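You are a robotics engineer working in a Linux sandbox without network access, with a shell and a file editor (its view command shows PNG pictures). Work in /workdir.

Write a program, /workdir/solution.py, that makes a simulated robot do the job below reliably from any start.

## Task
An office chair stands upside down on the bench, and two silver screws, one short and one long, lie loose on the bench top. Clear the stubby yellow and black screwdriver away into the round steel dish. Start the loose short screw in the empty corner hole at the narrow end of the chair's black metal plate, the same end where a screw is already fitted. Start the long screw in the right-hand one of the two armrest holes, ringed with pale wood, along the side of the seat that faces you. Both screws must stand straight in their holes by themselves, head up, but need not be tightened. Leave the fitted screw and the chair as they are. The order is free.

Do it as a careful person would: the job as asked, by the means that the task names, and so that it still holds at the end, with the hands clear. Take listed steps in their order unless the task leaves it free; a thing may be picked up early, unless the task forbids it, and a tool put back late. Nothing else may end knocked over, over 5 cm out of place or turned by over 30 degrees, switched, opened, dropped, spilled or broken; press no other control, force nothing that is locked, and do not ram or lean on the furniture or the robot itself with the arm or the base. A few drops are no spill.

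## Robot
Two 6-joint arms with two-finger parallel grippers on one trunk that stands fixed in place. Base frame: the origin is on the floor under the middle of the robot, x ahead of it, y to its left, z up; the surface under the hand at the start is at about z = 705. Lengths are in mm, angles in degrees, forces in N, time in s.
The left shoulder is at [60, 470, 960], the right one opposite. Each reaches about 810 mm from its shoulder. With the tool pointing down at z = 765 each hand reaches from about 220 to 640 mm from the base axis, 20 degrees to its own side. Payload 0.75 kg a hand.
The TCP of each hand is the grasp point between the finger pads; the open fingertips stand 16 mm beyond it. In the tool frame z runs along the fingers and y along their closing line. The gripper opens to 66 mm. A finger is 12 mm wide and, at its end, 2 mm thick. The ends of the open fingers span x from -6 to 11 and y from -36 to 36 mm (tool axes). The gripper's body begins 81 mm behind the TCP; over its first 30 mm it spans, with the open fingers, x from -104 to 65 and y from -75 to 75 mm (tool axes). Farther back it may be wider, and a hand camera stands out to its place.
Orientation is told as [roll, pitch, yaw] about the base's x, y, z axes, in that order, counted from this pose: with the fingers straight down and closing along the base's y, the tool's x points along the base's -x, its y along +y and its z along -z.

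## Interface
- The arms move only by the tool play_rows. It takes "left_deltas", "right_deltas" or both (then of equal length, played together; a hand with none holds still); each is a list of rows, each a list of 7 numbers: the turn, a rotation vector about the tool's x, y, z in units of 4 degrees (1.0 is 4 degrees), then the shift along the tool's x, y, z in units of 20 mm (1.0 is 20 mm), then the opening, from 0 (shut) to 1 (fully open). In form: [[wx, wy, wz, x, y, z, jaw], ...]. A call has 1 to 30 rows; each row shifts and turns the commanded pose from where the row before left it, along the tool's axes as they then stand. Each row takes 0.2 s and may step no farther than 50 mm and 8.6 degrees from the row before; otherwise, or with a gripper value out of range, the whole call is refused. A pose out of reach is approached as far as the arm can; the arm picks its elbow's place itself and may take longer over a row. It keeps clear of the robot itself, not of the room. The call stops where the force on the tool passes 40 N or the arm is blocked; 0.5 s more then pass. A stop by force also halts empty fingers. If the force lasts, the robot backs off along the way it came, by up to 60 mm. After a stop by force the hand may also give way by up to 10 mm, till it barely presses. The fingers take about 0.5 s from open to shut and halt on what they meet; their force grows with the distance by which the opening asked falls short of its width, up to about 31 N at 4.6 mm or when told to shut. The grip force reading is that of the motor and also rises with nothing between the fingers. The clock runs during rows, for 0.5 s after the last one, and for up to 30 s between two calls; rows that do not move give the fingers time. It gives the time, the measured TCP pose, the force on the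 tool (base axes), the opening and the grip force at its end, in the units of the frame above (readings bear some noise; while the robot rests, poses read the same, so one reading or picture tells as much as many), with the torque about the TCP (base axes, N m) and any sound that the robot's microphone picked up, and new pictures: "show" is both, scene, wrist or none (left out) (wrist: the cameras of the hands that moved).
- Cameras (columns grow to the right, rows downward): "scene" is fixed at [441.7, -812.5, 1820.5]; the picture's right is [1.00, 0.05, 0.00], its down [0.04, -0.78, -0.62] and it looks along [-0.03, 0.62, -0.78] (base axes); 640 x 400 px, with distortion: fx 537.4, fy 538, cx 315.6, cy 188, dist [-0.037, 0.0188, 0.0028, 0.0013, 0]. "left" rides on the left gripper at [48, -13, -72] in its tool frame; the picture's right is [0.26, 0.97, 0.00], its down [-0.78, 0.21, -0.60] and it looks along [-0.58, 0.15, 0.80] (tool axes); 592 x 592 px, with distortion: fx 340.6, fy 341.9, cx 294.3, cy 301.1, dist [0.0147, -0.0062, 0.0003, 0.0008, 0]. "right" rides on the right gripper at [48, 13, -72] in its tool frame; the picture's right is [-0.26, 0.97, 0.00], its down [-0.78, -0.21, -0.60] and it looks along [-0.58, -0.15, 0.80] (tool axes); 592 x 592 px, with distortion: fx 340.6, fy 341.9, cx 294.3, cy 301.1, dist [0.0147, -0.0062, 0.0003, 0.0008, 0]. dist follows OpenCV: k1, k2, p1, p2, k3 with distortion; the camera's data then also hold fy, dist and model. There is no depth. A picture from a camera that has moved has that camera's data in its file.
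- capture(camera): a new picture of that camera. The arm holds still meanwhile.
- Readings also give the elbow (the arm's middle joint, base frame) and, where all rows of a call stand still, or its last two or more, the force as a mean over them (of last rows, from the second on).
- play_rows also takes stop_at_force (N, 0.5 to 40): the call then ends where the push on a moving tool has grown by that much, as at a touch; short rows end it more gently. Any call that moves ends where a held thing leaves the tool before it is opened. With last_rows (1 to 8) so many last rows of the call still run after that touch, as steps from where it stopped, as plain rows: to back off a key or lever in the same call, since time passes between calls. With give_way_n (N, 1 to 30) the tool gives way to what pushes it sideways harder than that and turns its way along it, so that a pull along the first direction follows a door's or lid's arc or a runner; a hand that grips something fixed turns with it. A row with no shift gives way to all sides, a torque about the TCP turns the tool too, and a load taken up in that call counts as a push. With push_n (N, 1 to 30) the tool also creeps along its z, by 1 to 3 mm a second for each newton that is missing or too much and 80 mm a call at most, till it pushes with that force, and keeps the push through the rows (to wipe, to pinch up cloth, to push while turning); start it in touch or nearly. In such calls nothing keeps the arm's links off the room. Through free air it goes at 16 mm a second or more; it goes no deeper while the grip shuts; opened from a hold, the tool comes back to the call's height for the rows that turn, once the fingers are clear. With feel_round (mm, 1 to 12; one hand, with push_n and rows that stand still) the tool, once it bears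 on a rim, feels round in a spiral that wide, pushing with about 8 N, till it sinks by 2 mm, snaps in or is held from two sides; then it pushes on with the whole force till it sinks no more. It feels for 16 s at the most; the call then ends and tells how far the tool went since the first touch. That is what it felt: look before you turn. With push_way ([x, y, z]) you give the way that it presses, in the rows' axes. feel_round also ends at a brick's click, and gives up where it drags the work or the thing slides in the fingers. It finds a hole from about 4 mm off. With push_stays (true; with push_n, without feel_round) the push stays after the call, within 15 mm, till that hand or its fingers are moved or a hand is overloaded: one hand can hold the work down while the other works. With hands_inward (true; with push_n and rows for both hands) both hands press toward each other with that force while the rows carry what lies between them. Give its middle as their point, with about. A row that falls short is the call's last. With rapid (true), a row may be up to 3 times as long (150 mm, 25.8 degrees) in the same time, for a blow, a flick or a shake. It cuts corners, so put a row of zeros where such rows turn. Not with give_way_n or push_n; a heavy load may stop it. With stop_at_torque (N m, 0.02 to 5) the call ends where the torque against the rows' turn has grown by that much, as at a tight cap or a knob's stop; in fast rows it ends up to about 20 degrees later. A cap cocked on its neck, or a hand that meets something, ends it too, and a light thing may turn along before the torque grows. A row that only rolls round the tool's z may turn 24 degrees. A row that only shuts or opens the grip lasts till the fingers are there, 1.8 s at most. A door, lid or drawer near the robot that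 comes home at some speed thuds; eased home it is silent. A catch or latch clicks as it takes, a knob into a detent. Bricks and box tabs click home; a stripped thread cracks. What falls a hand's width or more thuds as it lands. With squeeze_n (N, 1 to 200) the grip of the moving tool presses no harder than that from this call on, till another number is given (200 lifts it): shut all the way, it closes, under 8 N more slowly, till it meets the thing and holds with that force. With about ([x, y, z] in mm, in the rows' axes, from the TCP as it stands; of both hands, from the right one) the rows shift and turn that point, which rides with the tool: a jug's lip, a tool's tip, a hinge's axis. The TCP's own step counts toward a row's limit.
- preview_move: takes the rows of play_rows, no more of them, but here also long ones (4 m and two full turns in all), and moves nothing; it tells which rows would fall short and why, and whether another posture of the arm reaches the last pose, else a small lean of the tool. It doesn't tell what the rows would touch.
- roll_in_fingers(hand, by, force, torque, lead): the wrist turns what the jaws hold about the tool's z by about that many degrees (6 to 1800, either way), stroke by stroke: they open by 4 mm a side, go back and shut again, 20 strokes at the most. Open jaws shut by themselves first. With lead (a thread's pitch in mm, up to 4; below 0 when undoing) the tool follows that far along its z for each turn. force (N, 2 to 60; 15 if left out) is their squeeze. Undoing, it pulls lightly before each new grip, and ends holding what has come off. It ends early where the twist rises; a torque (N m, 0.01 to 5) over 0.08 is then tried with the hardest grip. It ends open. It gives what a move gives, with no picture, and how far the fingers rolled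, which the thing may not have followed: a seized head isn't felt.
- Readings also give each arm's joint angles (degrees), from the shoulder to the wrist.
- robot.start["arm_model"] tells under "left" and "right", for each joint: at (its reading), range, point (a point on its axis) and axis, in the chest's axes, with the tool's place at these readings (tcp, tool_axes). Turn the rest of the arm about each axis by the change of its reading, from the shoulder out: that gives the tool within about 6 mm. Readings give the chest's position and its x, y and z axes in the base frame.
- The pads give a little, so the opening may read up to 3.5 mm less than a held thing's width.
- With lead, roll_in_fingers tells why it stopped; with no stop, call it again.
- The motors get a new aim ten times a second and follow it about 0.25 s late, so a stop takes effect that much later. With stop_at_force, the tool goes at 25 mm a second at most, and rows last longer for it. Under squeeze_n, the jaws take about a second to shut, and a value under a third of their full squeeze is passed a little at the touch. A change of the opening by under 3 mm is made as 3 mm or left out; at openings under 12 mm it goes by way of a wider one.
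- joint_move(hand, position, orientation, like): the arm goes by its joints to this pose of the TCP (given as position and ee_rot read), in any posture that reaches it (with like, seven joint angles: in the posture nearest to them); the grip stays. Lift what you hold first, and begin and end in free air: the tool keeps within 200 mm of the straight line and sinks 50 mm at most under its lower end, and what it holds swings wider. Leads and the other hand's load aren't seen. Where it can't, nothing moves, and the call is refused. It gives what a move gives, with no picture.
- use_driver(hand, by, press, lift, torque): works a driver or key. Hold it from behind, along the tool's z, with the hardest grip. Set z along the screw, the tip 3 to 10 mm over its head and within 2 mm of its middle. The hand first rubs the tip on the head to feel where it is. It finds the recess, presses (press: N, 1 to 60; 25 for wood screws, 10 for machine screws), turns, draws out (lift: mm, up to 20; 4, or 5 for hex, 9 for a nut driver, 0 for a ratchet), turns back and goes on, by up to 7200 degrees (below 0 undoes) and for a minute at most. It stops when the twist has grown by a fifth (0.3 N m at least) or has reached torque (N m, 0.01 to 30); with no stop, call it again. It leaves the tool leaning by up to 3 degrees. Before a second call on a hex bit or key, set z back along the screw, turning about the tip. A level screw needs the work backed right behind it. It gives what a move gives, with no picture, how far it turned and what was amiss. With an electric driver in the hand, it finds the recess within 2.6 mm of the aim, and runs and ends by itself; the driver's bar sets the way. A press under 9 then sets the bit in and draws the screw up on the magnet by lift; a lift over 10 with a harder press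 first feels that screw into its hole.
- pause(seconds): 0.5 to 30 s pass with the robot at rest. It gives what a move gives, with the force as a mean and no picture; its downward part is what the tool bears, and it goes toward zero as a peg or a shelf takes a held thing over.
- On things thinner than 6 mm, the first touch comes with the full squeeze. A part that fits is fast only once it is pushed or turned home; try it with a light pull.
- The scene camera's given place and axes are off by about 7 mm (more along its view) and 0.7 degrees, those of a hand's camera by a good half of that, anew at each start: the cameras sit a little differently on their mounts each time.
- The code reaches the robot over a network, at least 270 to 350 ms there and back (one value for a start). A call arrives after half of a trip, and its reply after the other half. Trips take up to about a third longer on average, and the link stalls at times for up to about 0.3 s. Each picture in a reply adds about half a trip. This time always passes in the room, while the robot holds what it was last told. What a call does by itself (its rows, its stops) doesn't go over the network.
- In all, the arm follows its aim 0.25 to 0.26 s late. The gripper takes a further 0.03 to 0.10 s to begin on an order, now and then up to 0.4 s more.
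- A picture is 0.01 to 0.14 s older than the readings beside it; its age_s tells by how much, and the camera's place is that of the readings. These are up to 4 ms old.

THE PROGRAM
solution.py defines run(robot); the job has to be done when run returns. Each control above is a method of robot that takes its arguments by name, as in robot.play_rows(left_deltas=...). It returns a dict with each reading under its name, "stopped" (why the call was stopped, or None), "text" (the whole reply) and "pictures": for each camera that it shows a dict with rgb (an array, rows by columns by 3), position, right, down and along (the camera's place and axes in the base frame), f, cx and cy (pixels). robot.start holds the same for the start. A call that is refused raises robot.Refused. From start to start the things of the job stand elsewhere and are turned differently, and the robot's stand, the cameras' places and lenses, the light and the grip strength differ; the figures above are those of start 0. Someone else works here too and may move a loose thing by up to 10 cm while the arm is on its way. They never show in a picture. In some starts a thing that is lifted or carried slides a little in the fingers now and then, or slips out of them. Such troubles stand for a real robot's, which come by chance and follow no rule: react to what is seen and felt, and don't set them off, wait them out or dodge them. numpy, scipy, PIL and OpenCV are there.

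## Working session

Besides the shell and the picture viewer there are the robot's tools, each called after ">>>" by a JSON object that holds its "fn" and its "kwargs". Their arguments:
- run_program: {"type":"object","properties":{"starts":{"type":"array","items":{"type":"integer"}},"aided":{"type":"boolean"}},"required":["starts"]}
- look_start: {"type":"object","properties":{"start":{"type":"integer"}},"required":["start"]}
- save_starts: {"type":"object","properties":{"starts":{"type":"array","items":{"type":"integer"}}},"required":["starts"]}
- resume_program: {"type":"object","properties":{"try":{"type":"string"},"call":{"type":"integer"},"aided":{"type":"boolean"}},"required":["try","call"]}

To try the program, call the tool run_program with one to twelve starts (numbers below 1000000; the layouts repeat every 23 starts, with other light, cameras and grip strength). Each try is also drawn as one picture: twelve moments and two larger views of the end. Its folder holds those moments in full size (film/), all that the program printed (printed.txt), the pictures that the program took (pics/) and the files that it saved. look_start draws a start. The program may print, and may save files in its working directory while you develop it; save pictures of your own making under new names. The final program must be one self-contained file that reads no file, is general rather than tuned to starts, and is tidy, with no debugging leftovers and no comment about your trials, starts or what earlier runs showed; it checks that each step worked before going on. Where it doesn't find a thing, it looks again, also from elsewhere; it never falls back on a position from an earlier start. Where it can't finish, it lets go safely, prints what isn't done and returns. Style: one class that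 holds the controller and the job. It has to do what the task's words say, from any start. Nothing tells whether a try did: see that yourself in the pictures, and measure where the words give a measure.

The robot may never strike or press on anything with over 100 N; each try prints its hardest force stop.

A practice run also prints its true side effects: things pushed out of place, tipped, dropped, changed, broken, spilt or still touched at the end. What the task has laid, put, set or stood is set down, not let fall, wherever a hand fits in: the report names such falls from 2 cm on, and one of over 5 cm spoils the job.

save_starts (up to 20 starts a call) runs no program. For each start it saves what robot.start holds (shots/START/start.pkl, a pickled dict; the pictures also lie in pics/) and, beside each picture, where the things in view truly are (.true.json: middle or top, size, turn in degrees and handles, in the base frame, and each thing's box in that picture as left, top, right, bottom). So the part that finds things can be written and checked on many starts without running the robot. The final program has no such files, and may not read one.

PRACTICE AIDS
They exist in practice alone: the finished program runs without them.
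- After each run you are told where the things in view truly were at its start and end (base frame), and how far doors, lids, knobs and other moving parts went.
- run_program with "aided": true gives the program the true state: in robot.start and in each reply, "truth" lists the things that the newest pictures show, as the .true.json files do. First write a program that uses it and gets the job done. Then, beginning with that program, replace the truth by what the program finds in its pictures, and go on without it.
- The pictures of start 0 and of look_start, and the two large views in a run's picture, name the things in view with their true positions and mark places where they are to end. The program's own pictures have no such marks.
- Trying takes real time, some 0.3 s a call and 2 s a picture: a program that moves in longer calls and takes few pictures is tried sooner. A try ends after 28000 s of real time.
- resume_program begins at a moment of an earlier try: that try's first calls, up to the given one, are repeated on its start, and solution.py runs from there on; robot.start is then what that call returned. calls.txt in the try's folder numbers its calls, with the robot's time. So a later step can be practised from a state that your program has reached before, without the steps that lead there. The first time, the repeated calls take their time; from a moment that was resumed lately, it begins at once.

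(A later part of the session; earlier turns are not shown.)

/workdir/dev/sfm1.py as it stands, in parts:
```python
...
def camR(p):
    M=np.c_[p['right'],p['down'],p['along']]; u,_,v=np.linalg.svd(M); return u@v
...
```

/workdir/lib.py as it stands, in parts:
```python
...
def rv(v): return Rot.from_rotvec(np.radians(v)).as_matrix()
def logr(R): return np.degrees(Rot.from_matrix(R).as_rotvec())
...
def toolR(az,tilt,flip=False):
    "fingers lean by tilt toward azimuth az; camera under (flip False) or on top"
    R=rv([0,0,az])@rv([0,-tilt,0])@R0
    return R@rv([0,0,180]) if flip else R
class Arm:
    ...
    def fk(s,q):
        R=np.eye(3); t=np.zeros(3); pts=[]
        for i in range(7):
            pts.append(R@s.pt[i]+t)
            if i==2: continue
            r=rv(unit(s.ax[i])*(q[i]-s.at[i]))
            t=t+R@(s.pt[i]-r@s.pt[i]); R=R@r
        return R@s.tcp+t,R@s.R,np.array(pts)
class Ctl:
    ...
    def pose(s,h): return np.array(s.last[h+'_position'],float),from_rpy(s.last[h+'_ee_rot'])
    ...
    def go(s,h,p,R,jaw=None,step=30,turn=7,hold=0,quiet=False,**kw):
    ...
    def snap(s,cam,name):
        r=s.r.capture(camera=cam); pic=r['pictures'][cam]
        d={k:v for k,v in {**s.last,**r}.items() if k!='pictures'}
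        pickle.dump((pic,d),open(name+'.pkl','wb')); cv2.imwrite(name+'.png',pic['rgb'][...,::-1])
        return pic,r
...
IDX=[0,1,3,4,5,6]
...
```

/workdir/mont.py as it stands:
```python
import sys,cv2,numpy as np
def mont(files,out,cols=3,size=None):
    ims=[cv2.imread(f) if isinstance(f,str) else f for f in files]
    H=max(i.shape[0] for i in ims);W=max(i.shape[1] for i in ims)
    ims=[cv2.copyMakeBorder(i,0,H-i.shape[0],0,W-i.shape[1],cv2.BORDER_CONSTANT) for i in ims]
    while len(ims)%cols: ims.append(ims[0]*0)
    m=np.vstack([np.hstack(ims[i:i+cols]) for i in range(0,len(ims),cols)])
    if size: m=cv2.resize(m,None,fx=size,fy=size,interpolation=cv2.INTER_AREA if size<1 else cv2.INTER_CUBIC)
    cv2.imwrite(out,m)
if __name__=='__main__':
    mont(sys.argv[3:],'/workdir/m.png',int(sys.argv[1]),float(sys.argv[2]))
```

View /workdir/m.png

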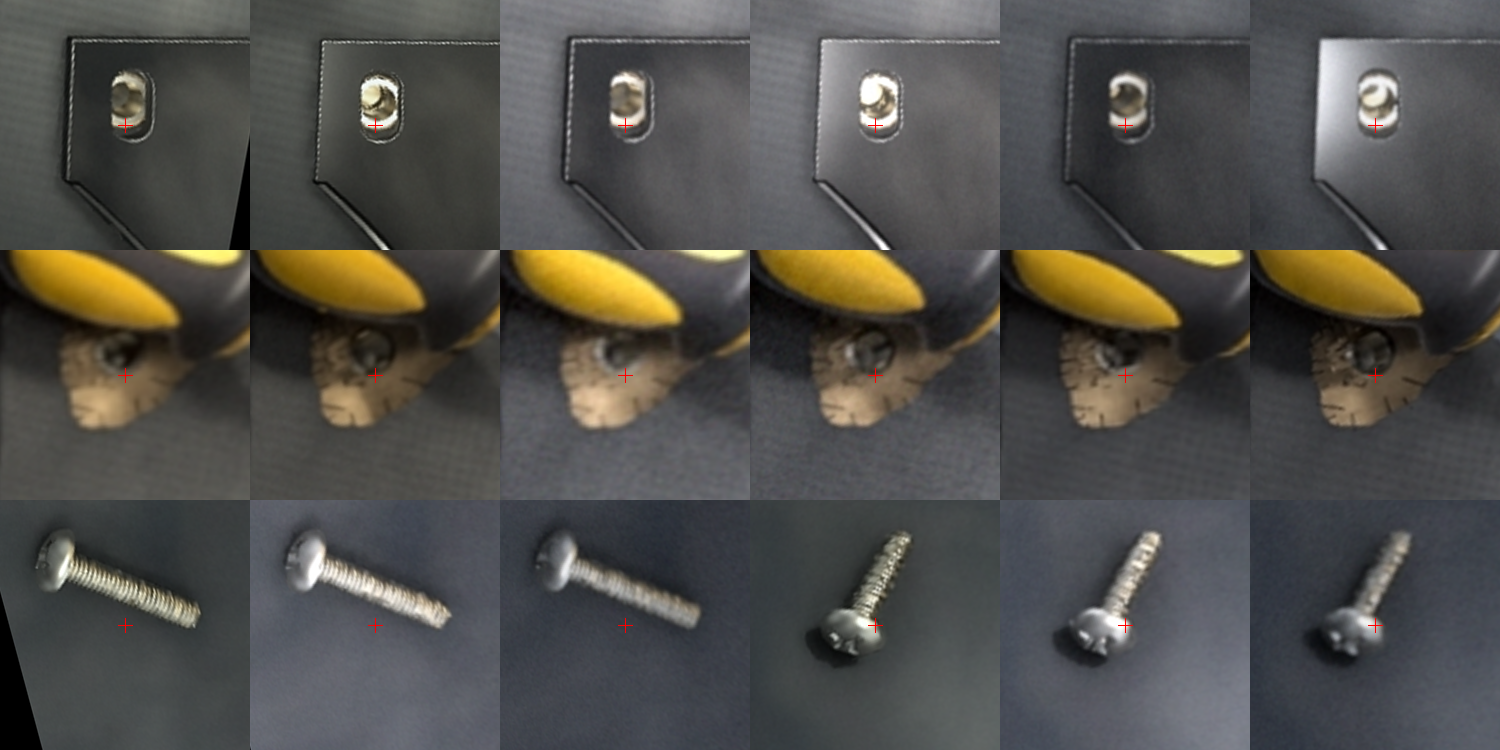

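```bash
cd /workdir; cat > dev/sfm5.py <<'E'
import sys,pickle,numpy as np,cv2
sys.path.insert(0,'/workdir');sys.path.insert(0,'/workdir/dev')
from lib import *
from sfm1 import camR
from scipy.optimize import least_squares
np.set_printoptions(suppress=True,linewidth=200,precision=1)
m=pickle.load(open('dev/sfm4.pkl','rb'))
G=rv([0,0,0.5]); o=np.array([500,50,0.]); t=np.array([0.5,-6.0,0])
m['X']=(m['X']-o)@G.T+o+t; m['Cs']=(m['Cs']-o)@G.T+o+t; m['Rs']=G@m['Rs']; pickle.dump(m,open('dev/map.pkl','wb'))
k=0
for s in (0,23,46):
    log,st=pickle.load(open(f'runs/005_start{s}/log.pkl','rb'))
    for i,l in enumerate(log):
        A=Arm(st,l['h']); p,R=l['pose']; Rc=camR(l['pic']); c=np.array(l['pic']['position'])
        Rm=R.T@Rc; cm=R.T@(c-p)
        Rt=m['Rs'][k]@Rm.T; pt=m['Cs'][k]-Rt@cm
        q0=A.ik(p,R,l['q']); qt=A.ik(pt,Rt,q0)
        if s==0 or i%6==1: print(s,i,l['h'][0],'dp',pt-p,'dR',logr(Rt@R.T),'dRtool',logr(R.T@Rt),'dq',(qt-q0)[IDX],'q',l['q'][IDX].round().astype(int))
        k+=1
E
python3 dev/sfm5.py | awk 'NR<=60 && NR%2==0 || NR>60'
```

```text
0 1 l dp [ 4.3 -2.9 -4.5] dR [-2.2 -1.2  0.9] dRtool [ 2.2 -1.2 -0.9] dq [-0.5 -0.2  1.3  0.7 -3.5  0.2] q [ 48  14 102   0  63  48]
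0 3 l dp [ 3.9 -9.9 -4.6] dR [-1.6 -1.3  1. ] dRtool [ 0.  -2.1 -1. ] dq [ 0.5  0.9 -0.3  0.  -2.6  1.5] q [ 48  15 102   0  64  -2]
0 5 l dp [  4.7 -11.    1.6] dR [-1.7 -1.1  0.9] dRtool [-0.1 -2.  -0.9] dq [ 0.6  0.8 -1.1 -0.5 -1.7  2. ] q [ 48  17 117   2  26  -4]
0 7 l dp [ 3.4 -5.5 -1.5] dR [-2.7 -0.4  0.3] dRtool [ 2.6 -0.4 -1. ] dq [-0.5  0.   0.5  0.9 -3.1 -0.1] q [ 53  21 108 -18  42  66]
0 9 l dp [ 4.8 -4.  -4.9] dR [-2.2 -1.2  0.9] dRtool [ 2.1 -1.2 -0.9] dq [-0.4  0.3  0.7  0.7 -3.5  0.1] q [ 48  31 100   0  48  48]
0 11 l dp [  4.3 -10.   -4.1] dR [-1.6 -1.2  1. ] dRtool [ 0.3 -2.  -1. ] dq [ 0.4  1.  -0.8  0.2 -2.2  1.2] q [ 48  32 100   0  48   3]
0 13 l dp [  0.5 -13.2   4.3] dR [-2.4  0.6 -0. ] dRtool [ 1.9 -1.3 -1. ] dq [  0.3   0.3  -1.3  36.1  -0.7 -34.8] q [ 48  25 124 -29   3  32]
0 15 l dp [ -2.8 -16.1   3.6] dR [-2.  -1.1  0.7] dRtool [-1.8 -1.2 -0.9] dq [ 2.1  0.5 -0.9 -7.7 -1.5 10.3] q [ 49  18 123  -9  11 -48]
0 17 l dp [ -9.  -13.4   0.3] dR [-2.3 -1.6  0.8] dRtool [-2.4  1.4 -0.9] dq [  2.8   0.2   1.  -15.8  -3.3  18.9] q [  48   18  123   -8   11 -109]
0 19 l dp [-10.2  -7.4  -1.9] dR [-2.7 -1.9  0.6] dRtool [-0.6  3.2 -0.8] dq [  2.2  -0.2   2.6 -18.5  -5.   21.1] q [  48   17  123   -9   11 -162]
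0 21 l dp [-8.1 -6.9 -3.2] dR [-2.6 -2.2  0.5] dRtool [-0.8  3.3 -0.9] dq [ 1.4 -0.6  3.3 -5.  -5.7  6.9] q [  41   23  104  -10   24 -161]
0 23 l dp [-5.8 -5.7 -2.2] dR [-2.3 -2.7  0.9] dRtool [-0.1  3.5 -1. ] dq [ 1.  -1.5  4.7 -1.9 -6.6  3.5] q [  35   44   70   -2   36 -174]
0 25 l dp [ -5.6 -10.1  -1.1] dR [-1.9 -2.8  1.1] dRtool [-1.7  2.9 -1. ] dq [ 1.5 -1.   3.4 -2.9 -5.6  4.7] q [  35   46   69   -2   37 -139]
0 27 l dp [  2.2 -13.7   0.9] dR [-1.2 -2.   1. ] dRtool [-2.2 -0.7 -0.9] dq [ 1.2  0.7 -0.9 -1.3 -2.   2.9] q [ 35  46  64  -2  52 -59]
0 29 l dp [ 7.8 -8.2  1.9] dR [-1.4 -1.5  0.9] dRtool [-0.  -2.  -0.9] dq [ 0.3  1.  -1.9 -0.2 -1.1  1.3] q [35 46 64 -2 52  1]
0 31 l dp [ 6.6 -8.3  9.1] dR [-1.7 -1.2  0.7] dRtool [ 0.1 -1.9 -1. ] dq [ 0.3  0.5 -2.  -0.2 -0.4  1.4] q [34 46 74 -2 22  1]
0 33 l dp [ 8.4 -5.7  7.1] dR [-0.7 -1.2  1.6] dRtool [-1.4 -1.3 -1. ] dq [ 0.5  0.6 -2.1 -2.6 -0.7  4. ] q [ 31  47  72  28  27 -40]
0 35 l dp [ 7.3 -7.5 -1.3] dR [-1.4 -1.6  0.9] dRtool [ 0.1 -2.1 -0.9] dq [ 0.2  0.9 -1.  -0.  -1.9  1.1] q [35 40 69 -1 62  1]
0 37 l dp [ 5.2 -4.1 -5.9] dR [-1.6 -1.5  1. ] dRtool [ 1.3 -1.8 -1. ] dq [-0.2  0.2  0.7  0.3 -3.1  0.7] q [42 30 81  0 76 28]
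0 39 l dp [ 3.8 -2.  -5.7] dR [-2.  -1.3  1. ] dRtool [ 2.1 -1.2 -1. ] dq [-0.5 -0.5  1.7  0.5 -3.5  0.4] q [48  6 98  0 81 48]
0 41 r dp [-3.6 -5.5  1.8] dR [ 0.1  0.3 -1.1] dRtool [-0.1  0.3  1.1] dq [-0.2 -1.2  1.5  0.3 -0.2  0.8] q [52 20 94  0 66 51]
0 43 r dp [-0.8 -5.6  1.7] dR [ 0.1  0.3 -1.1] dRtool [-0.3  0.1  1.1] dq [-0.5 -0.9  1.1  0.3 -0.1  0.5] q [52 20 94  0 66  1]
0 45 r dp [ 0.6 -5.7  0.2] dR [ 0.1  0.4 -1.2] dRtool [-0.   0.2  1.2] dq [-0.4 -0.7  1.2  0.2 -0.3  0.7] q [62 34 87 -6 40 16]
0 47 r dp [-2.5 -5.1  1.4] dR [-0.   0.3 -1.1] dRtool [0.  0.3 1.1] dq [-0.2 -1.   1.6  0.3 -0.3  0.8] q [57 37 79  0 64 57]
0 49 r dp [-2.9 -4.9  2. ] dR [ 0.1  0.3 -1. ] dRtool [-0.1  0.3  1. ] dq [-0.2 -1.2  1.7  0.3 -0.4  0.7] q [48 35 73  0 74 48]
0 51 r dp [ 0.3 -5.6  1.7] dR [ 0.4  0.4 -1. ] dRtool [-0.4  0.1  1.1] dq [-0.6 -0.9  1.3  0.5 -0.3  0.2] q [42 41 63  0 66  2]
0 53 r dp [ 0.9 -7.  -0. ] dR [ 0.6  0.6 -1. ] dRtool [0.1 0.1 1.3] dq [-0.7 -0.6  1.   2.  -0.5 -1.2] q [ 43  28 100 -12   9  14]
0 55 r dp [ 2.1 -6.3  1. ] dR [ 0.7  0.7 -0.8] dRtool [-0.1 -0.3  1.3] dq [-0.9 -0.4  0.6  1.9  0.6 -1.2] q [ 37  28  99  57  20 -73]
0 57 r dp [-0.9 -5.4  2.2] dR [ 0.2  0.4 -0.9] dRtool [-0.3  0.3  0.9] dq [-0.5 -1.   1.4  0.4 -0.3  0.3] q [44 40 59  0 81 23]
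0 59 r dp [-4.3 -5.6  2.8] dR [ 0.1  0.3 -1. ] dRtool [-0.1  0.3  1. ] dq [-0.2 -1.3  1.1  0.3  0.4  0.7] q [ 49   4 102   0  75  49]
23 1 l dp [-3.7 -7.   2.7] dR [-2.5 -1.1  1.3] dRtool [ 2.5 -1.1 -1.3] dq [ 0.7 -1.3  1.4  0.9 -2.7  1.6] q [ 48  15 102   0  64  48]
23 7 l dp [-6.  -9.5  3.8] dR [-3.1 -0.3  0.6] dRtool [ 2.9 -0.4 -1.4] dq [ 0.8 -1.1  1.   1.1 -2.6  1.3] q [ 53  21 108 -18  42  66]
23 13 l dp [-9.6 -9.1  7.5] dR [-2.8  1.   0.3] dRtool [ 2.2 -1.3 -1.5] dq [  1.   -1.3   0.9  33.9  -1.4 -31.5] q [ 48  25 124 -29   3  32]
23 19 l dp [-6.3 -5.   7.2] dR [-3.1 -1.7  1.1] dRtool [-0.6  3.4 -1.4] dq [  1.4  -1.5   2.3 -10.   -3.9  12.5] q [  49   17  123   -9   11 -164]
23 25 l dp [-3.1 -4.   7.2] dR [-1.6 -2.5  1.5] dRtool [-1.3  2.8 -1.3] dq [ 0.9 -2.   3.4 -2.5 -4.3  4.2] q [  35   46   69   -2   37 -139]
23 31 l dp [-4.6 -6.1  9.6] dR [-2.1 -0.9  0.8] dRtool [ 0.4 -1.9 -1.4] dq [ 0.7 -1.5  1.8 -0.5 -2.2  2.4] q [35 45 74 -2 22  1]
23 37 l dp [-2.6 -7.2  2. ] dR [-2.  -1.4  1.4] dRtool [ 1.7 -1.7 -1.4] dq [ 0.6 -1.1  1.4  0.7 -2.6  1.7] q [42 30 81 -1 76 28]
23 43 r dp [ 1.1 -5.9 -3.6] dR [-0.1  0.4 -1. ] dRtool [-0.2  0.4  1. ] dq [-0.7 -0.2  1.1  0.2 -0.5  0.2] q [52 20 94  0 66  2]
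23 49 r dp [-2.4 -6.7 -4. ] dR [-0.1  0.4 -0.9] dRtool [0.1 0.4 0.9] dq [-0.4 -0.8  2.3  0.3 -1.1  0.4] q [48 35 73  0 74 48]
23 55 r dp [ 6.2 -2.9 -2.9] dR [ 0.4  0.8 -0.8] dRtool [-0.1  0.   1.2] dq [-0.8  0.8 -0.8  0.5  0.6  0.1] q [ 37  28  99  56  20 -71]
46 1 l dp [-5.3 -5.3  3. ] dR [-2.2 -1.9  1. ] dRtool [ 2.2 -1.9 -1. ] dq [ 1.1 -1.8  2.1 -0.  -3.2  2.1] q [ 48  14 102   0  64  48]
46 7 l dp [-7.7 -7.5  3.6] dR [-2.8 -1.1  0.3] dRtool [ 2.6 -1.1 -1.1] dq [ 1.2 -1.4  1.8 -0.4 -2.9  2.6] q [ 53  22 108 -18  43  66]
46 13 l dp [-11.3  -6.3   6.3] dR [-3.1  0.6 -0.2] dRtool [ 2.3 -1.8 -1.1] dq [  0.9  -1.4   1.9  33.3  -3.  -31.4] q [ 48  25 124 -38   3  42]
46 19 l dp [-4.3 -5.8  8.4] dR [-2.4 -1.2  0.6] dRtool [-0.7  2.5 -0.9] dq [ 1.  -1.4  1.3 -3.4 -2.4  5.2] q [  48   17  123   -8   11 -165]
46 25 l dp [-0.3 -2.5  8.4] dR [-1.8 -2.   0.9] dRtool [-1.6  2.1 -1. ] dq [ 0.3 -1.8  2.7 -0.4 -3.6  1.5] q [  34   48   66    0   39 -141]
46 31 l dp [-5.1 -3.   8.3] dR [-2.1 -1.9  0.9] dRtool [-0.2 -2.7 -1.1] dq [ 0.6 -2.   3.6 -1.5 -4.2  3. ] q [34 46 70  1 24 -2]
46 37 l dp [-4.1 -4.7  2.3] dR [-1.8 -2.2  1. ] dRtool [ 1.3 -2.5 -1.1] dq [ 0.8 -2.1  2.9  0.  -3.6  1.8] q [41 31 79  0 77 26]
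46 43 r dp [-1.3 -2.3 -3.9] dR [-0.4  0.4 -0.9] dRtool [-0.1  0.5  0.9] dq [-0.1  0.2  0.5  0.1 -0.2  0.8] q [51 20 94  0 66  2]
46 49 r dp [-0.3 -2.8 -4.2] dR [-0.1  0.6 -0.9] dRtool [0.1 0.7 0.8] dq [-0.4  0.1  0.6  0.5 -0.3  0.3] q [47 35 73  0 75 47]
46 55 r dp [ 2.7 -0.2 -1.4] dR [ 0.2  0.7 -0.9] dRtool [0.2 0.2 1.1] dq [-0.1  0.4 -0.6 -1.   0.1  2. ] q [ 37  28  99  58  20 -73]
```

```bash
cd /workdir; cat > dev/sfm6.py <<'E'
import sys,pickle,numpy as np,cv2
sys.path.insert(0,'/workdir');sys.path.insert(0,'/workdir/dev')
from lib import *
from sfm1 import camR
from scipy.optimize import least_squares
np.set_printoptions(suppress=True,linewidth=200,precision=2)
m=pickle.load(open('dev/map.pkl','rb')); nc=np.bincount(m['ci'])
def grav(A,q):
    p,R,J=A.jac(q); _,_,P=A.fk(q); P=P[IDX]; ax=J[3:].T
    ms=[(0.8,(P[1]+P[2])/2,1),(0.7,(P[2]+P[4])/2,2),(0.9,p-R[:,2]*100,5)]
    return np.array([sum(mm*9.81e-3*np.cross(c-P[j],[0,0,-1])@ax[j] for mm,c,k in ms if j<=k) for j in range(6)])
D={};k=0
for s in (0,23,46):
    log,st=pickle.load(open(f'runs/005_start{s}/log.pkl','rb'))
    for i,l in enumerate(log):
        A=Arm(st,l['h']); p,R=l['pose']; Rc=camR(l['pic']); c=np.array(l['pic']['position'])
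        q0=A.ik(p,R,l['q']) if abs(l['q'][5])>8 else l['q']
        p,R,J=A.jac(q0)
        D.setdefault((s,l['h']),[]).append(dict(A=A,q=q0,J=J,p=p,R=R,Rc=Rc,c=c,Rt=m['Rs'][k],ct=m['Cs'][k],g=grav(A,q0),n=nc[k],i=i)); k+=1
def rows(d,mode):
    J=d['J']; lev=d['c']-d['p']; Jc=np.vstack([J[:3]+np.cross(J[3:].T,lev).T*np.pi/180,J[3:]])
    Mt=np.vstack([d['R'],np.zeros((3,3))]); Mr=np.vstack([np.zeros((3,3)),d['R']])
    cols=[Jc,Mt,Mr]
    if mode>=1: cols.append(Jc[:,[1,2,4]]*d['g'][[1,2,4]])
    if mode>=2: cols.append(Jc[:,[4]]*np.tanh(d['g'][4]/0.03))
    return np.hstack(cols),np.r_[d['ct']-d['c'],logr(d['Rt']@d['Rc'].T)]
W=np.array([1,1,1,4,4,4.])
for mode in (0,1,2):
  # shared gauge: similarity of the map
  keys=list(D); npar=rows(D[keys[0]][0],mode)[0].shape[1]; AA=[];bb=[]
  for n,k in enumerate(keys):
    for d in D[k]:
        if d['n']<60: continue
        a,b=rows(d,mode); full=np.zeros((6,npar*6+7)); full[:,n*npar:(n+1)*npar]=a; x=d['ct']-[450,0,750]
        full[:3,-7:-4]=np.eye(3); full[:3,-4:-1]=np.cross(np.eye(3),x).T*np.pi/180; full[3:,-4:-1]=np.eye(3); full[:3,-1]=x/100
        AA.append(full*W[:,None]);bb.append(b*W)
  AA=np.vstack(AA);bb=np.concatenate(bb); pr=np.r_[np.tile(np.r_[[.2]*6,[.2]*3,[2]*3,[.3]*(npar-12)],6),[.5]*3,[1]*3,1]
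  x=np.linalg.lstsq(np.vstack([AA,np.diag(pr)]),np.r_[bb,0*pr],rcond=None)[0]; r=((AA@x-bb).reshape(-1,6)/W)
  print('mode',mode,'rms',r.std(0),'gauge',x[-7:])
  for n,k in enumerate(keys): y=x[n*npar:(n+1)*npar]; print('  ',k,y[:6],y[6:9],y[9:12],y[12:])
  if mode==1: print(r[:38].round(1)[::2])
E
python3 dev/sfm6.py
```

```text
mode 0 rms [0.34 0.3  0.4  0.07 0.1  0.05] gauge [-4.26  1.78  1.11 -0.15  0.01  0.42  0.39]
   (0, 'left') [ 0.51 -0.32  0.3  -0.23 -2.6   1.15] [-8.46  2.78  6.25] [ 0.14  0.69 -0.01] []
   (0, 'right') [-0.71 -0.09  0.21  0.54  0.08  0.55] [ 1.74 -2.81  0.36] [-0.04 -0.23  0.03] []
   (23, 'left') [ 0.54 -0.39  0.45 -0.03 -2.72  1.47] [-1.51 -0.79 -1.21] [ 0.33  0.71 -0.01] []
   (23, 'right') [-0.7   0.03  0.07  0.5   0.16  0.43] [ 1.   -4.49  5.73] [ 0.1  -0.09  0.04] []
   (46, 'left') [ 0.42 -0.44  0.52 -0.13 -2.69  1.06] [ 1.61 -0.52 -0.65] [ 0.1  -0.04 -0.01] []
   (46, 'right') [-0.77 -0.09  0.26  0.56  0.07  0.33] [-1.32  0.33  5.83] [ 0.2   0.11 -0.  ] []
mode 1 rms [0.33 0.3  0.37 0.07 0.1  0.05] gauge [-4.4   2.3   1.02 -0.09  0.04  0.4   0.43]
   (0, 'left') [ 0.55 -0.15  0.05 -0.2  -2.7   1.18] [-8.45  2.82  6.39] [ 0.13  0.71 -0.01] [-0.02  0.06  0.19]
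   (0, 'right') [-0.75 -0.2   1.11  0.48  0.09  0.53] [ 1.79 -2.73  0.26] [-0.04 -0.22  0.03] [ 0.01 -0.25  0.03]
   (23, 'left') [ 0.57 -0.3   0.21  0.01 -2.81  1.5 ] [-1.53 -0.76 -0.93] [ 0.31  0.73 -0.01] [-0.01  0.06  0.22]
   (23, 'right') [-0.73 -0.05  0.88  0.43  0.17  0.41] [ 1.05 -4.43  5.61] [ 0.09 -0.08  0.04] [ 0.01 -0.23 -0.01]
   (46, 'left') [ 0.45 -0.39  0.37 -0.1  -2.75  1.1 ] [ 1.57 -0.53 -0.41] [ 0.09 -0.04 -0.01] [-0.01  0.04  0.07]
   (46, 'right') [-0.8  -0.25  1.22  0.5   0.08  0.31] [-1.27  0.43  5.76] [ 0.2   0.12 -0.  ] [ 0.02 -0.27  0.03]
[[ 0.5 -0.1 -0.1  0.1  0.   0.1]
 [-0.1 -0.2  0.2  0.1  0.   0. ]
 [-0.1  0.1  0.1  0.   0.1 -0. ]
 [ 0.1  0.2 -0.  -0.  -0.  -0. ]
 [ 0.1 -0.   0.6 -0.   0.  -0. ]
 [-0.1  0.5 -0.2 -0.1 -0.1 -0.1]
 [-0.1  0.1 -0.4 -0.  -0.1 -0. ]
 [ 0.3  0.2 -0.4  0.  -0.  -0. ]
 [-0.2 -0.2 -0.   0.  -0.1  0.1]
 [ 0.6  0.4  0.5 -0.   0.2  0. ]
 [-0.6  0.1  0.2 -0.1 -0.   0. ]
 [-0.5 -0.2  0.7  0.  -0.   0. ]
 [ 0.1 -0.2  0.3  0.   0.   0. ]
 [ 0.1  0.1 -0.1 -0.1  0.1 -0. ]
 [ 0.3  0.3 -0.9 -0.1  0.  -0.1]
 [ 0.   0.2 -0.2 -0.1  0.1 -0. ]
 [ 0.2 -0.3  0.7  0.1  0.   0. ]
 [-0.1  0.1  0.3  0.  -0.  -0. ]
 [ 0.8  0.7 -0.1  0.  -0.  -0.1]]
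mode 2 rms [0.33 0.3  0.37 0.07 0.1  0.05] gauge [-4.39  2.3   1.01 -0.09  0.04  0.4   0.44]
   (0, 'left') [ 0.55 -0.14  0.03 -0.2  -2.69  1.18] [-8.45  2.82  6.38] [ 0.13  0.71 -0.01] [-0.02  0.07  0.13  0.02]
   (0, 'right') [-0.75 -0.21  1.11  0.48  0.09  0.53] [ 1.79 -2.7   0.27] [-0.05 -0.22  0.03] [ 0.01 -0.25  0.09 -0.03]
   (23, 'left') [ 0.57 -0.29  0.2   0.01 -2.8   1.51] [-1.53 -0.76 -0.94] [ 0.31  0.73 -0.01] [-0.01  0.07  0.18  0.01]
   (23, 'right') [-0.73 -0.05  0.87  0.43  0.18  0.41] [ 1.04 -4.42  5.61] [ 0.09 -0.08  0.04] [ 0.01 -0.22  0.02 -0.01]
   (46, 'left') [ 0.45 -0.38  0.34 -0.1  -2.74  1.1 ] [ 1.57 -0.53 -0.42] [ 0.09 -0.04 -0.01] [-0.01  0.04 -0.05  0.04]
   (46, 'right') [-0.8  -0.25  1.21  0.5   0.08  0.31] [-1.28  0.42  5.75] [ 0.2   0.12 -0.  ] [ 0.02 -0.26  0.01  0.01]
```

```bash
cd /workdir; cat >> lib.py <<'E'

class Cal(Ctl):
    "controller in true coordinates with a play model"
    def __init__(s,robot,off,gauge=None):
        super().__init__(robot); s.off={h:np.insert(np.array(off[h],float),2,0) for h in off}; s.gauge=gauge
        s.A={h:Arm(robot.start if 'arm_model' in robot.start else pickle.load(open('/workdir/shots/0/start.pkl','rb')),h) for h in off}
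        s.lag={h:np.array([[.15,.6,0,.35,.2,.2,.2],[-.15,-1.6,0,-.35,-.2,-.2,-.2]]) for h in off}
    def q(s,h): return s.A[h].ik(*s.pose(h),s.last[h+'_joint angles'])
    def g(s,p):
        if s.gauge is None: return 0
        x=p-[450,0,750]; G=np.array(s.gauge); return G[:3]+np.cross(np.radians(G[3:6]),x)+G[6]*x/100
    def true(s,h):
        p,R,_=s.A[h].fk(s.q(h)+s.off[h]); return p+s.g(p),R
    def qof(s,h,p,R,q0=None):
        p=np.array(p,float); q=s.q(h)+s.off[h] if q0 is None else q0
        return s.A[h].ik(p-s.g(p),R,q)-s.off[h]
    def path(s,h,p,R):
        p0,Ra=s.true(h); q=s.q(h); w=logr(Ra.T@R); p=np.array(p,float); n=int(max(1,np.linalg.norm(w)/10,np.linalg.norm(p-p0)/50)+1)
        for t in np.linspace(0,1,n+1)[1:]: q=s.qof(h,p0+(p-p0)*t,Ra@rv(w*t),q+s.off[h])
        return q
    def to(s,h,p,R,tol=None,tries=6,**kw):
        qs=s.path(h,p,R); A=s.A[h]
        for it in range(tries if tol else 1):
            qm=s.q(h); qc=A.ik(*s.cmd[h],qm); d=qs-qm
            lead=np.where(d>0,s.lag[h][0],s.lag[h][1]); lead=np.where(np.abs(d)<[.03,.04,1,.06,.15,.1,.2],qc-qm,lead)
            qc=qs+lead; s.go(h,*A.fk(qc)[:2],quiet=True,**kw)
            if s.last['stopped']: break
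            qn=s.q(h)
            for j in (0,1,3,5):
                if abs(d[j])>0.05 and abs(d[j])<3: s.lag[h][int(d[j]<0),j]+=0.6*(qs[j]-qn[j])
            pt,Rt=s.true(h); e=pt-p
            if tol and np.linalg.norm(e)<tol: break
        pt,Rt=s.true(h)
        print(h[0],s.last['clock'],'it',it,'at',pt.round(1),'err',(pt-p).round(1),logr(Rt@R.T).round(1),'F',s.last[h+'_ft_force'],'w',s.last[h+'_width'],'q',s.q(h)[IDX].round().astype(int))
    def grip(s,h,jaw,**kw):
        s.jaw[h]=jaw; s.last=s.r.play_rows(**{h+'_deltas':[[0,0,0,0,0,0,jaw]]},**kw); print('grip',s.last[h+'_width'],s.last[h+'_grasp_force'],s.last['stopped'])
    def tell(s,cam,name,what):
        pic,r=s.snap(cam,name)
        print('   ',name,[(t['name'][:5],t['centre'],t['tilt'],t['yaw']) for t in r['truth'] if t['name']==what and t['centre'][0]<745])
        return r
E
cat > solution.py <<'E'
import sys,os
sys.path.insert(0,'/workdir')
from lib import *
np.set_printoptions(suppress=True,linewidth=200)
def run(robot):
    c=Cal(robot,{'left':[0.54,-0.39,0.45,-0.03,-2.72,1.47],'right':[-0.7,0.03,0.07,0.5,0.16,0.43]},[-4.26,1.78,1.11,-0.15,0.01,0.42,0.39]); h='left'
    az=66; d=np.array([np.cos(np.radians(az)),np.sin(np.radians(az)),0]); mid=np.array([364,169,710.]); head=mid-10*d; head[2]=711.5
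    c.to(h,[340,190,880],toolR(0,0),jaw=.45)
    c.to(h,[340,190,860],toolR(-60,0))
    c.to(h,[340,170,830],toolR(az-180,0))
    R=toolR(az,34,True)
    g=np.array([-1.0,0,11.5])
    p=head-R@g
    c.to(h,p+[0,0,40],R,tol=1.5); c.tell(h,'b1','short screw')
    c.to(h,p+[0,0,8],R,tol=1); c.tell(h,'b2','short screw')
    for k in (4,2,0): c.to(h,p+[0,0,k],R)
    c.tell(h,'b3','short screw'); c.snap('scene','s3')
    c.grip(h,0); c.tell(h,'b4','short screw')
    c.to(h,p+[0,0,100],R); c.tell(h,'b5','short screw')
    c.to(h,[340,170,850],toolR(az-180,0))
    c.to(h,[380,190,870],toolR(-34,0)); c.tell(h,'b6','short screw')
    c.to(h,[520,160,860],toolR(-34,30))
    R=toolR(-34,47)
    hole=np.array([641,80,787.])
    p=hole+[0,0,23]-R@g
    c.to(h,p+[0,0,20],R,tol=1.5); c.tell(h,'b7','short screw')
    c.to(h,p+[0,0,4],R,tol=.7); c.tell(h,'b8','short screw'); c.snap('scene','s8')
    pickle.dump(c.cmd,open('cmd.pkl','wb'))
E
```

```text
(no output)
```

>>> {"fn": "run_program", "kwargs": {"starts": [23], "aided": true}}

```text
start 23: the program ran to its end; ended at 43 s after 37 calls; force stops 0; side effects: screw short is still touched; picture: runs/006_start23/film.png
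truly, at the start (base frame, mm): stubby screwdriver middle [515.0, -56.0, 801.0], turned -17.0 degrees; screw dish middle [298.0, -227.0, 718.0], turned 56.0 degrees; short screw middle [364.0, 169.0, 710.0], turned 0.0 degrees; near left plate hole top [641.0, 80.0, 780.0], turned -102.0 degrees; long screw middle [335.0, 86.0, 710.0], turned -90.0 degrees; near right armrest hole top [510.0, -65.0, 780.0], turned -102.0 degrees; castor middle [399.0, -2.0, 1167.0], turned -102.0 degrees; castor socket middle [567.0, -296.0, 1135.0], turned to 0.0 degrees (shut 0.0, open 360.0); gas lift middle [700.0, -27.0, 1061.0], slid to -0.0 (shut -100.0, open 0.0); five-star base middle [700.0, -27.0, 1120.0], turned to -0.0 degrees (shut 0.0, open 360.0); tilt housing middle [700.0, -34.0, 840.0], turned to -0.0 degrees (shut 0.0, open 12.0); red screwdriver middle [694.0, 143.0, 800.0], turned 174.0 degrees; tilt mechanism middle [700.0, -21.0, 803.0], turned -90.0 degrees; tension knob middle [700.0, -101.0, 852.0], turned to 360.0 degrees (shut 0.0, open 1440.0)
truly, at the end (base frame, mm): stubby screwdriver middle [515.0, -56.0, 801.0], turned -17.0 degrees; screw dish middle [298.0, -227.0, 718.0], turned 56.0 degrees; short screw middle [641.0, 83.0, 805.0], turned 130.0 degrees; near left plate hole top [641.0, 80.0, 780.0], turned -102.0 degrees; long screw middle [335.0, 86.0, 710.0], turned -90.0 degrees; near right armrest hole top [510.0, -65.0, 780.0], turned -102.0 degrees; red screwdriver middle [694.0, 143.0, 800.0], turned 174.0 degrees; tilt mechanism middle [700.0, -21.0, 803.0], turned -90.0 degrees; tilt housing middle [700.0, -34.0, 840.0], turned to -0.0 degrees (shut 0.0, open 12.0); chair seat middle [718.0, -13.0, 745.0], turned -102.0 degrees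; height lever middle [797.0, -2.0, 845.0], turned to -0.0 degrees (shut 0.0, open 12.0); tension knob middle [700.0, -101.0, 852.0], turned to 360.0 degrees (shut 0.0, open 1440.0); castor middle [399.0, -2.0, 1167.0], turned -102.0 degrees; gas lift middle [700.0, -27.0, 1061.0], slid to -0.0 (shut -100.0, open 0.0); castor socket middle [567.0, -296.0, 1135.0], turned to 0.0 degrees (shut 0.0, open 360.0); five-star base middle [700.0, -27.0, 1120.0], turned to -0.0 degrees (shut 0.0, open 360.0)
truly, parts that move: castor socket turns from 0 (shut) to 360 (open) degrees: 0 at the start, 0 to 0 on the way, 0 at the end; gas lift slides from -100 (shut) to 0 (open) mm: -0 at the start, -0 to -0 on the way, -0 at the end; five-star base turns from 0 (shut) to 360 (open) degrees: -0 at the start, -0 to -0 on the way, -0 at the end; tilt housing turns from 0 (shut) to 12 (open) degrees: -0 at the start, -0 to -0 on the way, -0 at the end; tension knob turns from 0 (shut) to 1440 (open) degrees: 360 at the start, 360 to 360 on the way, 360 at the end; height lever turns from 0 (shut) to 12 (open) degrees: -0 at the start, -0 to -0 on the way, -0 at the end
l 1.7 it 0 at [340.4 189.6 881.3] err [ 0.4 -0.4  1.3] [-0.1 -0.1  0.4] F [2.6, -1.2, 5.5] w 30.0 q [ 44  17 103   0  62  43]
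l 4.3 it 0 at [339.5 189.2 860.8] err [-0.5 -0.8  0.8] [-0.2  0.   0.1] F [0.7, -1.5, 6.0] w 30.0 q [ 44  19 105   0  59 -17]
l 6.7 it 0 at [340.  169.8 831.4] err [ 0.  -0.2  1.4] [ 0.  -0.3  0.1] F [-7.8, 7.6, 3.6] w 30.0 q [ 46  24 103   0  56 -68]
l 9.7 it 1 at [358.9 154.8 762.1] err [1.3 0.  0.5] [-0.  -0.2  0.3] F [-7.2, 14.0, 4.9] w 30.0 q [ 58  48  82 -29  76 -43]
    b1 [('short', [364.0, 169.0, 710.0], 81, 0.0)]
l 14.3 it 3 at [358.1 154.7 729.6] err [ 0.5 -0.   0.1] [-0.2 -0.1  0.1] F [6.3, -9.7, -9.8] w 30.0 q [ 58  52  81 -29  73 -41]
    b2 [('short', [364.0, 169.0, 710.0], 81, 0.0)]
l 16.0 it 0 at [357.8 154.5 726.6] err [ 0.1 -0.3  1. ] [ 0.1 -0.  -0.1] F [-8.0, 13.7, 6.7] w 30.0 q [ 58  53  81 -29  73 -41]
l 17.0 it 0 at [359.  154.3 723.7] err [ 1.3 -0.5  0.1] [-0.1 -0.  -0.1] F [-5.4, 7.5, 5.9] w 30.0 q [ 58  53  80 -29  73 -41]
l 17.9 it 0 at [358.5 153.9 722.3] err [ 0.8 -0.8  0.7] [-0.3 -0.3  0.1] F [1.6, -2.7, 4.5] w 30.0 q [ 58  53  80 -30  72 -41]
    b3 [('short', [364.0, 169.0, 710.0], 81, 0.0)]
grip 11.3 33.1 None
    b4 [('short', [365.0, 169.0, 710.0], 81, 1.0)]
l 22.1 it 0 at [356.7 156.3 819.3] err [-1.   1.6 -2.3] [0.3 0.1 0. ] F [3.0, -5.9, -7.4] w 11.3 q [ 58  41  82 -28  82 -46]
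    b5 [('short', [364.0, 171.0, 808.0], 82, -1.0)]
l 24.3 it 0 at [342.2 167.3 853.8] err [ 2.2 -2.7  3.8] [-0.1 -0.7 -0.1] F [10.6, -11.6, -3.5] w 11.3 q [ 46  22 101  -1  59 -68]
l 27.6 it 0 at [379.2 190.3 869.2] err [-0.8  0.3 -0.8] [ 0.2  0.4 -0.1] F [-7.3, 5.6, 1.3] w 11.3 q [40 23 96  0 64  5]
    b6 [('short', [375.0, 195.0, 850.0], 48, 122.0)]
l 29.9 it 0 at [517.6 161.2 858.1] err [-2.4  1.2 -1.9] [0.2 0.4 0. ] F [-11.7, 7.1, 2.1] w 11.3 q [33 31 91  0 32 -2]
l 34.8 it 3 at [633.5  85.2 836.5] err [ 0.1  0.1 -0.6] [0.  0.  0.2] F [21.1, -15.8, -6.3] w 11.3 q [33 53 60  0 22 -1]
    b7 [('short', [640.0, 83.0, 818.0], 3, 130.0)]
l 41.9 it 5 at [633.9  85.4 822.1] err [0.4 0.4 1. ] [ 0.  0. -0.] F [2.7, -3.1, -7.6] w 11.3 q [33 55 60  0 20 -2]
    b8 [('short', [640.0, 83.0, 804.0], 4, 130.0)]
```

```bash
cd /workdir/runs/006_start23; python3 ../../mont.py 3 0.9 b2.png b3.png b4.png b5.png b7.png b8.png; tail -3 calls.txt
```

```text
35 41.9 s play_rows
36 42.2 s capture
37 42.7 s capture
```

View /workdir/m.png

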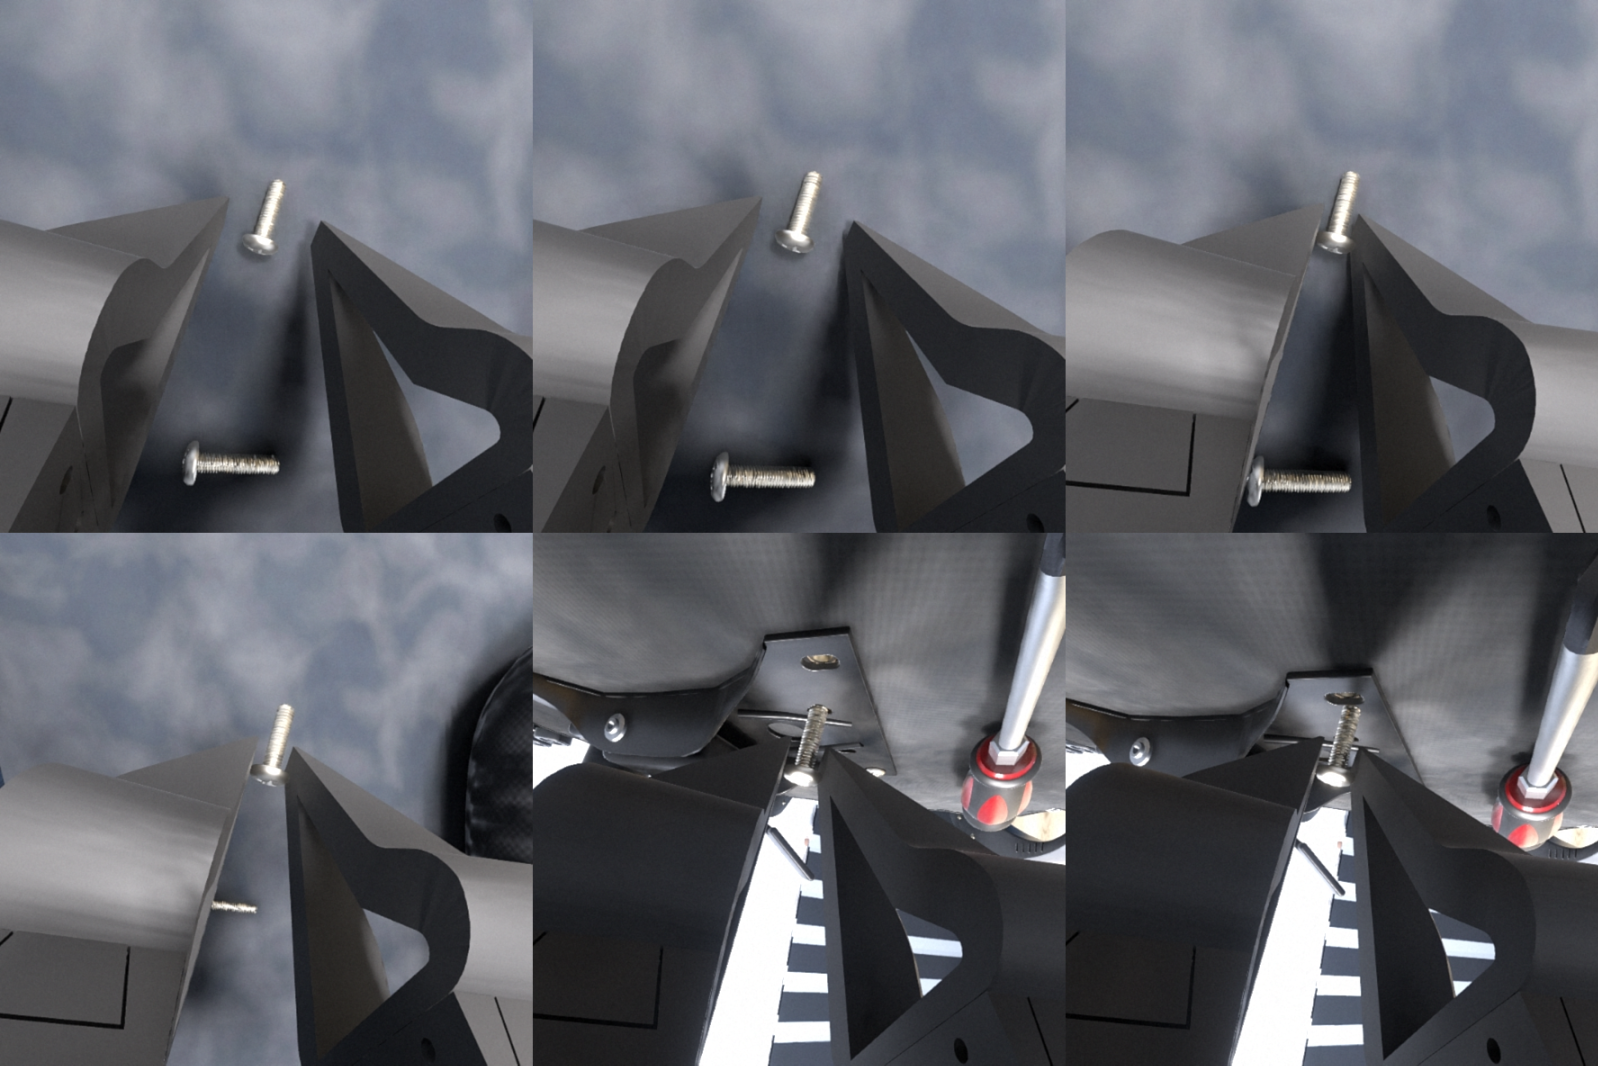

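```bash
cd /workdir; cat > solution.py <<'E'
import sys,os
sys.path.insert(0,'/workdir')
from lib import *
np.set_printoptions(suppress=True,linewidth=200)
def run(robot):
    print(list(robot.start.keys()))
    if 'left_position' not in robot.start: robot.start={**robot.start,**robot.pause(seconds=.5)}
    c=Cal(robot,{'left':[0.54,-0.39,0.45,-0.03,-2.72,1.47],'right':[-0.7,0.03,0.07,0.5,0.16,0.43]},[-4.26,1.78,1.11,-0.15,0.01,0.42,0.39]); h='left'
    c.cmd=pickle.load(open('/workdir/runs/006_start23/cmd.pkl','rb')); c.jaw[h]=0
    p,R=c.true(h); p=p+[0.7,-2.5,0]
    c.to(h,p,R,tol=.6); c.tell(h,'c0','short screw')
    for k in range(1,10):
        c.to(h,p-[0,0,2.5*k],R); c.tell(h,f'c{k}','short screw')
        if k>=8: break
    c.grip(h,.35); c.tell(h,'d1','short screw')
    c.last=robot.pause(seconds=1); c.tell(h,'d2','short screw')
    p,R=c.true(h)
    c.to(h,p-R[:,2]*25,R); c.tell(h,'d3','short screw')
E
```

```text
(no output)
```

>>> {"fn": "resume_program", "kwargs": {"try": "006_start23", "call": 37, "aided": true}}

```text
start 23: the program ran to its end; ended at 67 s after 29 calls; force stops 0; side effects: none; picture: runs/007_start23/film.png
truly, at the start (base frame, mm): stubby screwdriver middle [515.0, -56.0, 801.0], turned -17.0 degrees; screw dish middle [298.0, -227.0, 718.0], turned 56.0 degrees; short screw middle [364.0, 169.0, 710.0], turned 0.0 degrees; near left plate hole top [641.0, 80.0, 780.0], turned -102.0 degrees; long screw middle [335.0, 86.0, 710.0], turned -90.0 degrees; near right armrest hole top [510.0, -65.0, 780.0], turned -102.0 degrees; castor middle [399.0, -2.0, 1167.0], turned -102.0 degrees; castor socket middle [567.0, -296.0, 1135.0], turned to 0.0 degrees (shut 0.0, open 360.0); gas lift middle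 [700.0, -27.0, 1061.0], slid to -0.0 (shut -100.0, open 0.0); five-star base middle [700.0, -27.0, 1120.0], turned to -0.0 degrees (shut 0.0, open 360.0); tilt housing middle [700.0, -34.0, 840.0], turned to -0.0 degrees (shut 0.0, open 12.0); red screwdriver middle [694.0, 143.0, 800.0], turned 174.0 degrees; tilt mechanism middle [700.0, -21.0, 803.0], turned -90.0 degrees; tension knob middle [700.0, -101.0, 852.0], turned to 360.0 degrees (shut 0.0, open 1440.0)
truly, at the end (base frame, mm): stubby screwdriver middle [515.0, -56.0, 801.0], turned -17.0 degrees; screw dish middle [298.0, -227.0, 718.0], turned 56.0 degrees; short screw middle [650.0, 71.0, 792.0], turned 94.0 degrees; near left plate hole top [641.0, 80.0, 780.0], turned -102.0 degrees; long screw middle [335.0, 86.0, 710.0], turned -90.0 degrees; near right armrest hole top [510.0, -65.0, 780.0], turned -102.0 degrees; red screwdriver middle [694.0, 143.0, 800.0], turned 174.0 degrees; tilt mechanism middle [700.0, -21.0, 803.0], turned -90.0 degrees; chair seat middle [718.0, -13.0, 745.0], turned -102.0 degrees; tilt housing middle [700.0, -34.0, 840.0], turned to -0.0 degrees (shut 0.0, open 12.0); height lever middle [797.0, -2.0, 845.0], turned to -0.0 degrees (shut 0.0, open 12.0); castor middle [399.0, -2.0, 1167.0], turned -102.0 degrees; tension knob middle [700.0, -101.0, 852.0], turned to 360.0 degrees (shut 0.0, open 1440.0); gas lift middle [700.0, -27.0, 1061.0], slid to -0.0 (shut -100.0, open 0.0); castor socket middle [567.0, -296.0, 1135.0], turned to 0.0 degrees (shut 0.0, open 360.0); five-star base middle [700.0, -27.0, 1120.0], turned to -0.0 degrees (shut 0.0, open 360.0)
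truly, parts that move: castor socket turns from 0 (shut) to 360 (open) degrees: 0 at the start, 0 to 0 on the way, 0 at the end; gas lift slides from -100 (shut) to 0 (open) mm: -0 at the start, -0 to -0 on the way, -0 at the end; five-star base turns from 0 (shut) to 360 (open) degrees: -0 at the start, -0 to -0 on the way, -0 at the end; tilt housing turns from 0 (shut) to 12 (open) degrees: -0 at the start, -0 to -0 on the way, -0 at the end; tension knob turns from 0 (shut) to 1440 (open) degrees: 360 at the start, 360 to 360 on the way, 360 at the end; height lever turns from 0 (shut) to 12 (open) degrees: -0 at the start, -0 to -0 on the way, -0 at the end
['stopped', 'text', 'clock', 'left_position', 'left_ee_rot', 'left_ft_force', 'left_torque', 'left_width', 'left_grasp_force', 'left_joint angles', 'left_elbow', 'right_position', 'right_ee_rot', 'right_ft_force', 'right_torque', 'right_width', 'right_grasp_force', 'right_joint angles', 'right_elbow', 'chest position', 'chest axes', 'taken', 'truth', 'pictures', 'arm_model']
l 49.3 it 5 at [635.4  83.3 823.5] err [ 0.3  0.4 -0. ] [-0.1  0.3  0.1] F [7.5, -4.7, -4.1] w 11.3 q [33 55 59  1 21 -2]
    c0 [('short', [642.0, 81.0, 804.0], 4, 130.0)]
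l 51.0 it 0 at [635.6  82.1 820.2] err [ 0.5 -0.9 -0.8] [-0.2 -0.1  0.2] F [0.0, 0.9, 6.7] w 11.3 q [34 56 59  0 21 -1]
    c1 [('short', [642.0, 80.0, 801.0], 4, 130.0)]
l 52.4 it 0 at [636.   81.9 820.2] err [ 0.9 -1.   1.7] [-0.5 -0.3  0.1] F [-9.3, 4.2, 5.5] w 11.3 q [33 56 59  0 20 -2]
    c2 [('short', [642.0, 79.0, 801.0], 3, 130.0)]
l 53.8 it 0 at [635.8  81.8 820.2] err [ 0.7 -1.2  4.2] [-0.1 -0.5 -0. ] F [7.4, -5.0, 6.5] w 11.3 q [34 56 59 -1 20 -1]
    c3 [('short', [642.0, 79.0, 801.0], 4, 129.0)]
l 55.3 it 0 at [636.   81.9 820.3] err [ 0.9 -1.1  6.8] [-0.3 -0.5  0.1] F [-1.2, 0.1, 10.1] w 11.3 q [34 56 59 -1 20 -1]
    c4 [('short', [642.0, 79.0, 801.0], 4, 130.0)]
l 56.7 it 0 at [638.2  80.6 820. ] err [ 3.1 -2.4  9. ] [-0.9 -0.8  0.1] F [-17.8, 10.3, 12.0] w 11.3 q [33 56 59  0 19 -2]
    c5 [('short', [644.0, 78.0, 801.0], 9, 129.0)]
l 58.1 it 0 at [638.9  80.  819.6] err [ 3.8 -3.  11.1] [-0.9 -1.  -0. ] F [-0.5, -1.7, 11.8] w 11.3 q [33 56 59  1 19 -2]
    c6 [('short', [644.0, 78.0, 801.0], 10, 129.0)]
l 59.6 it 0 at [638.9  80.1 819.6] err [ 3.8 -2.9 13.6] [-1.  -1.1  0.2] F [0.8, -1.7, 15.2] w 11.3 q [33 56 59  0 19 -1]
    c7 [('short', [644.0, 78.0, 801.0], 10, 129.0)]
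l 61.0 it 0 at [638.9  80.  819.6] err [ 3.8 -2.9 16.1] [-1.1 -1.1 -0. ] F [-3.9, 0.4, 20.6] w 11.3 q [33 56 59  1 19 -2]
    c8 [('short', [644.0, 78.0, 801.0], 10, 129.0)]
grip 23.3 0.2 None
    d1 [('short', [650.0, 71.0, 792.0], 78, 94.0)]
    d2 [('short', [650.0, 71.0, 792.0], 78, 94.0)]
l 66.8 it 0 at [618.1  96.1 813.4] err [ -3.4   3.2 -11.8] [0.8 1.3 0.3] F [20.6, -12.6, -7.0] w 23.3 q [33 52 67  0 18 -1]
    d3 [('short', [650.0, 71.0, 792.0], 78, 94.0)]
```

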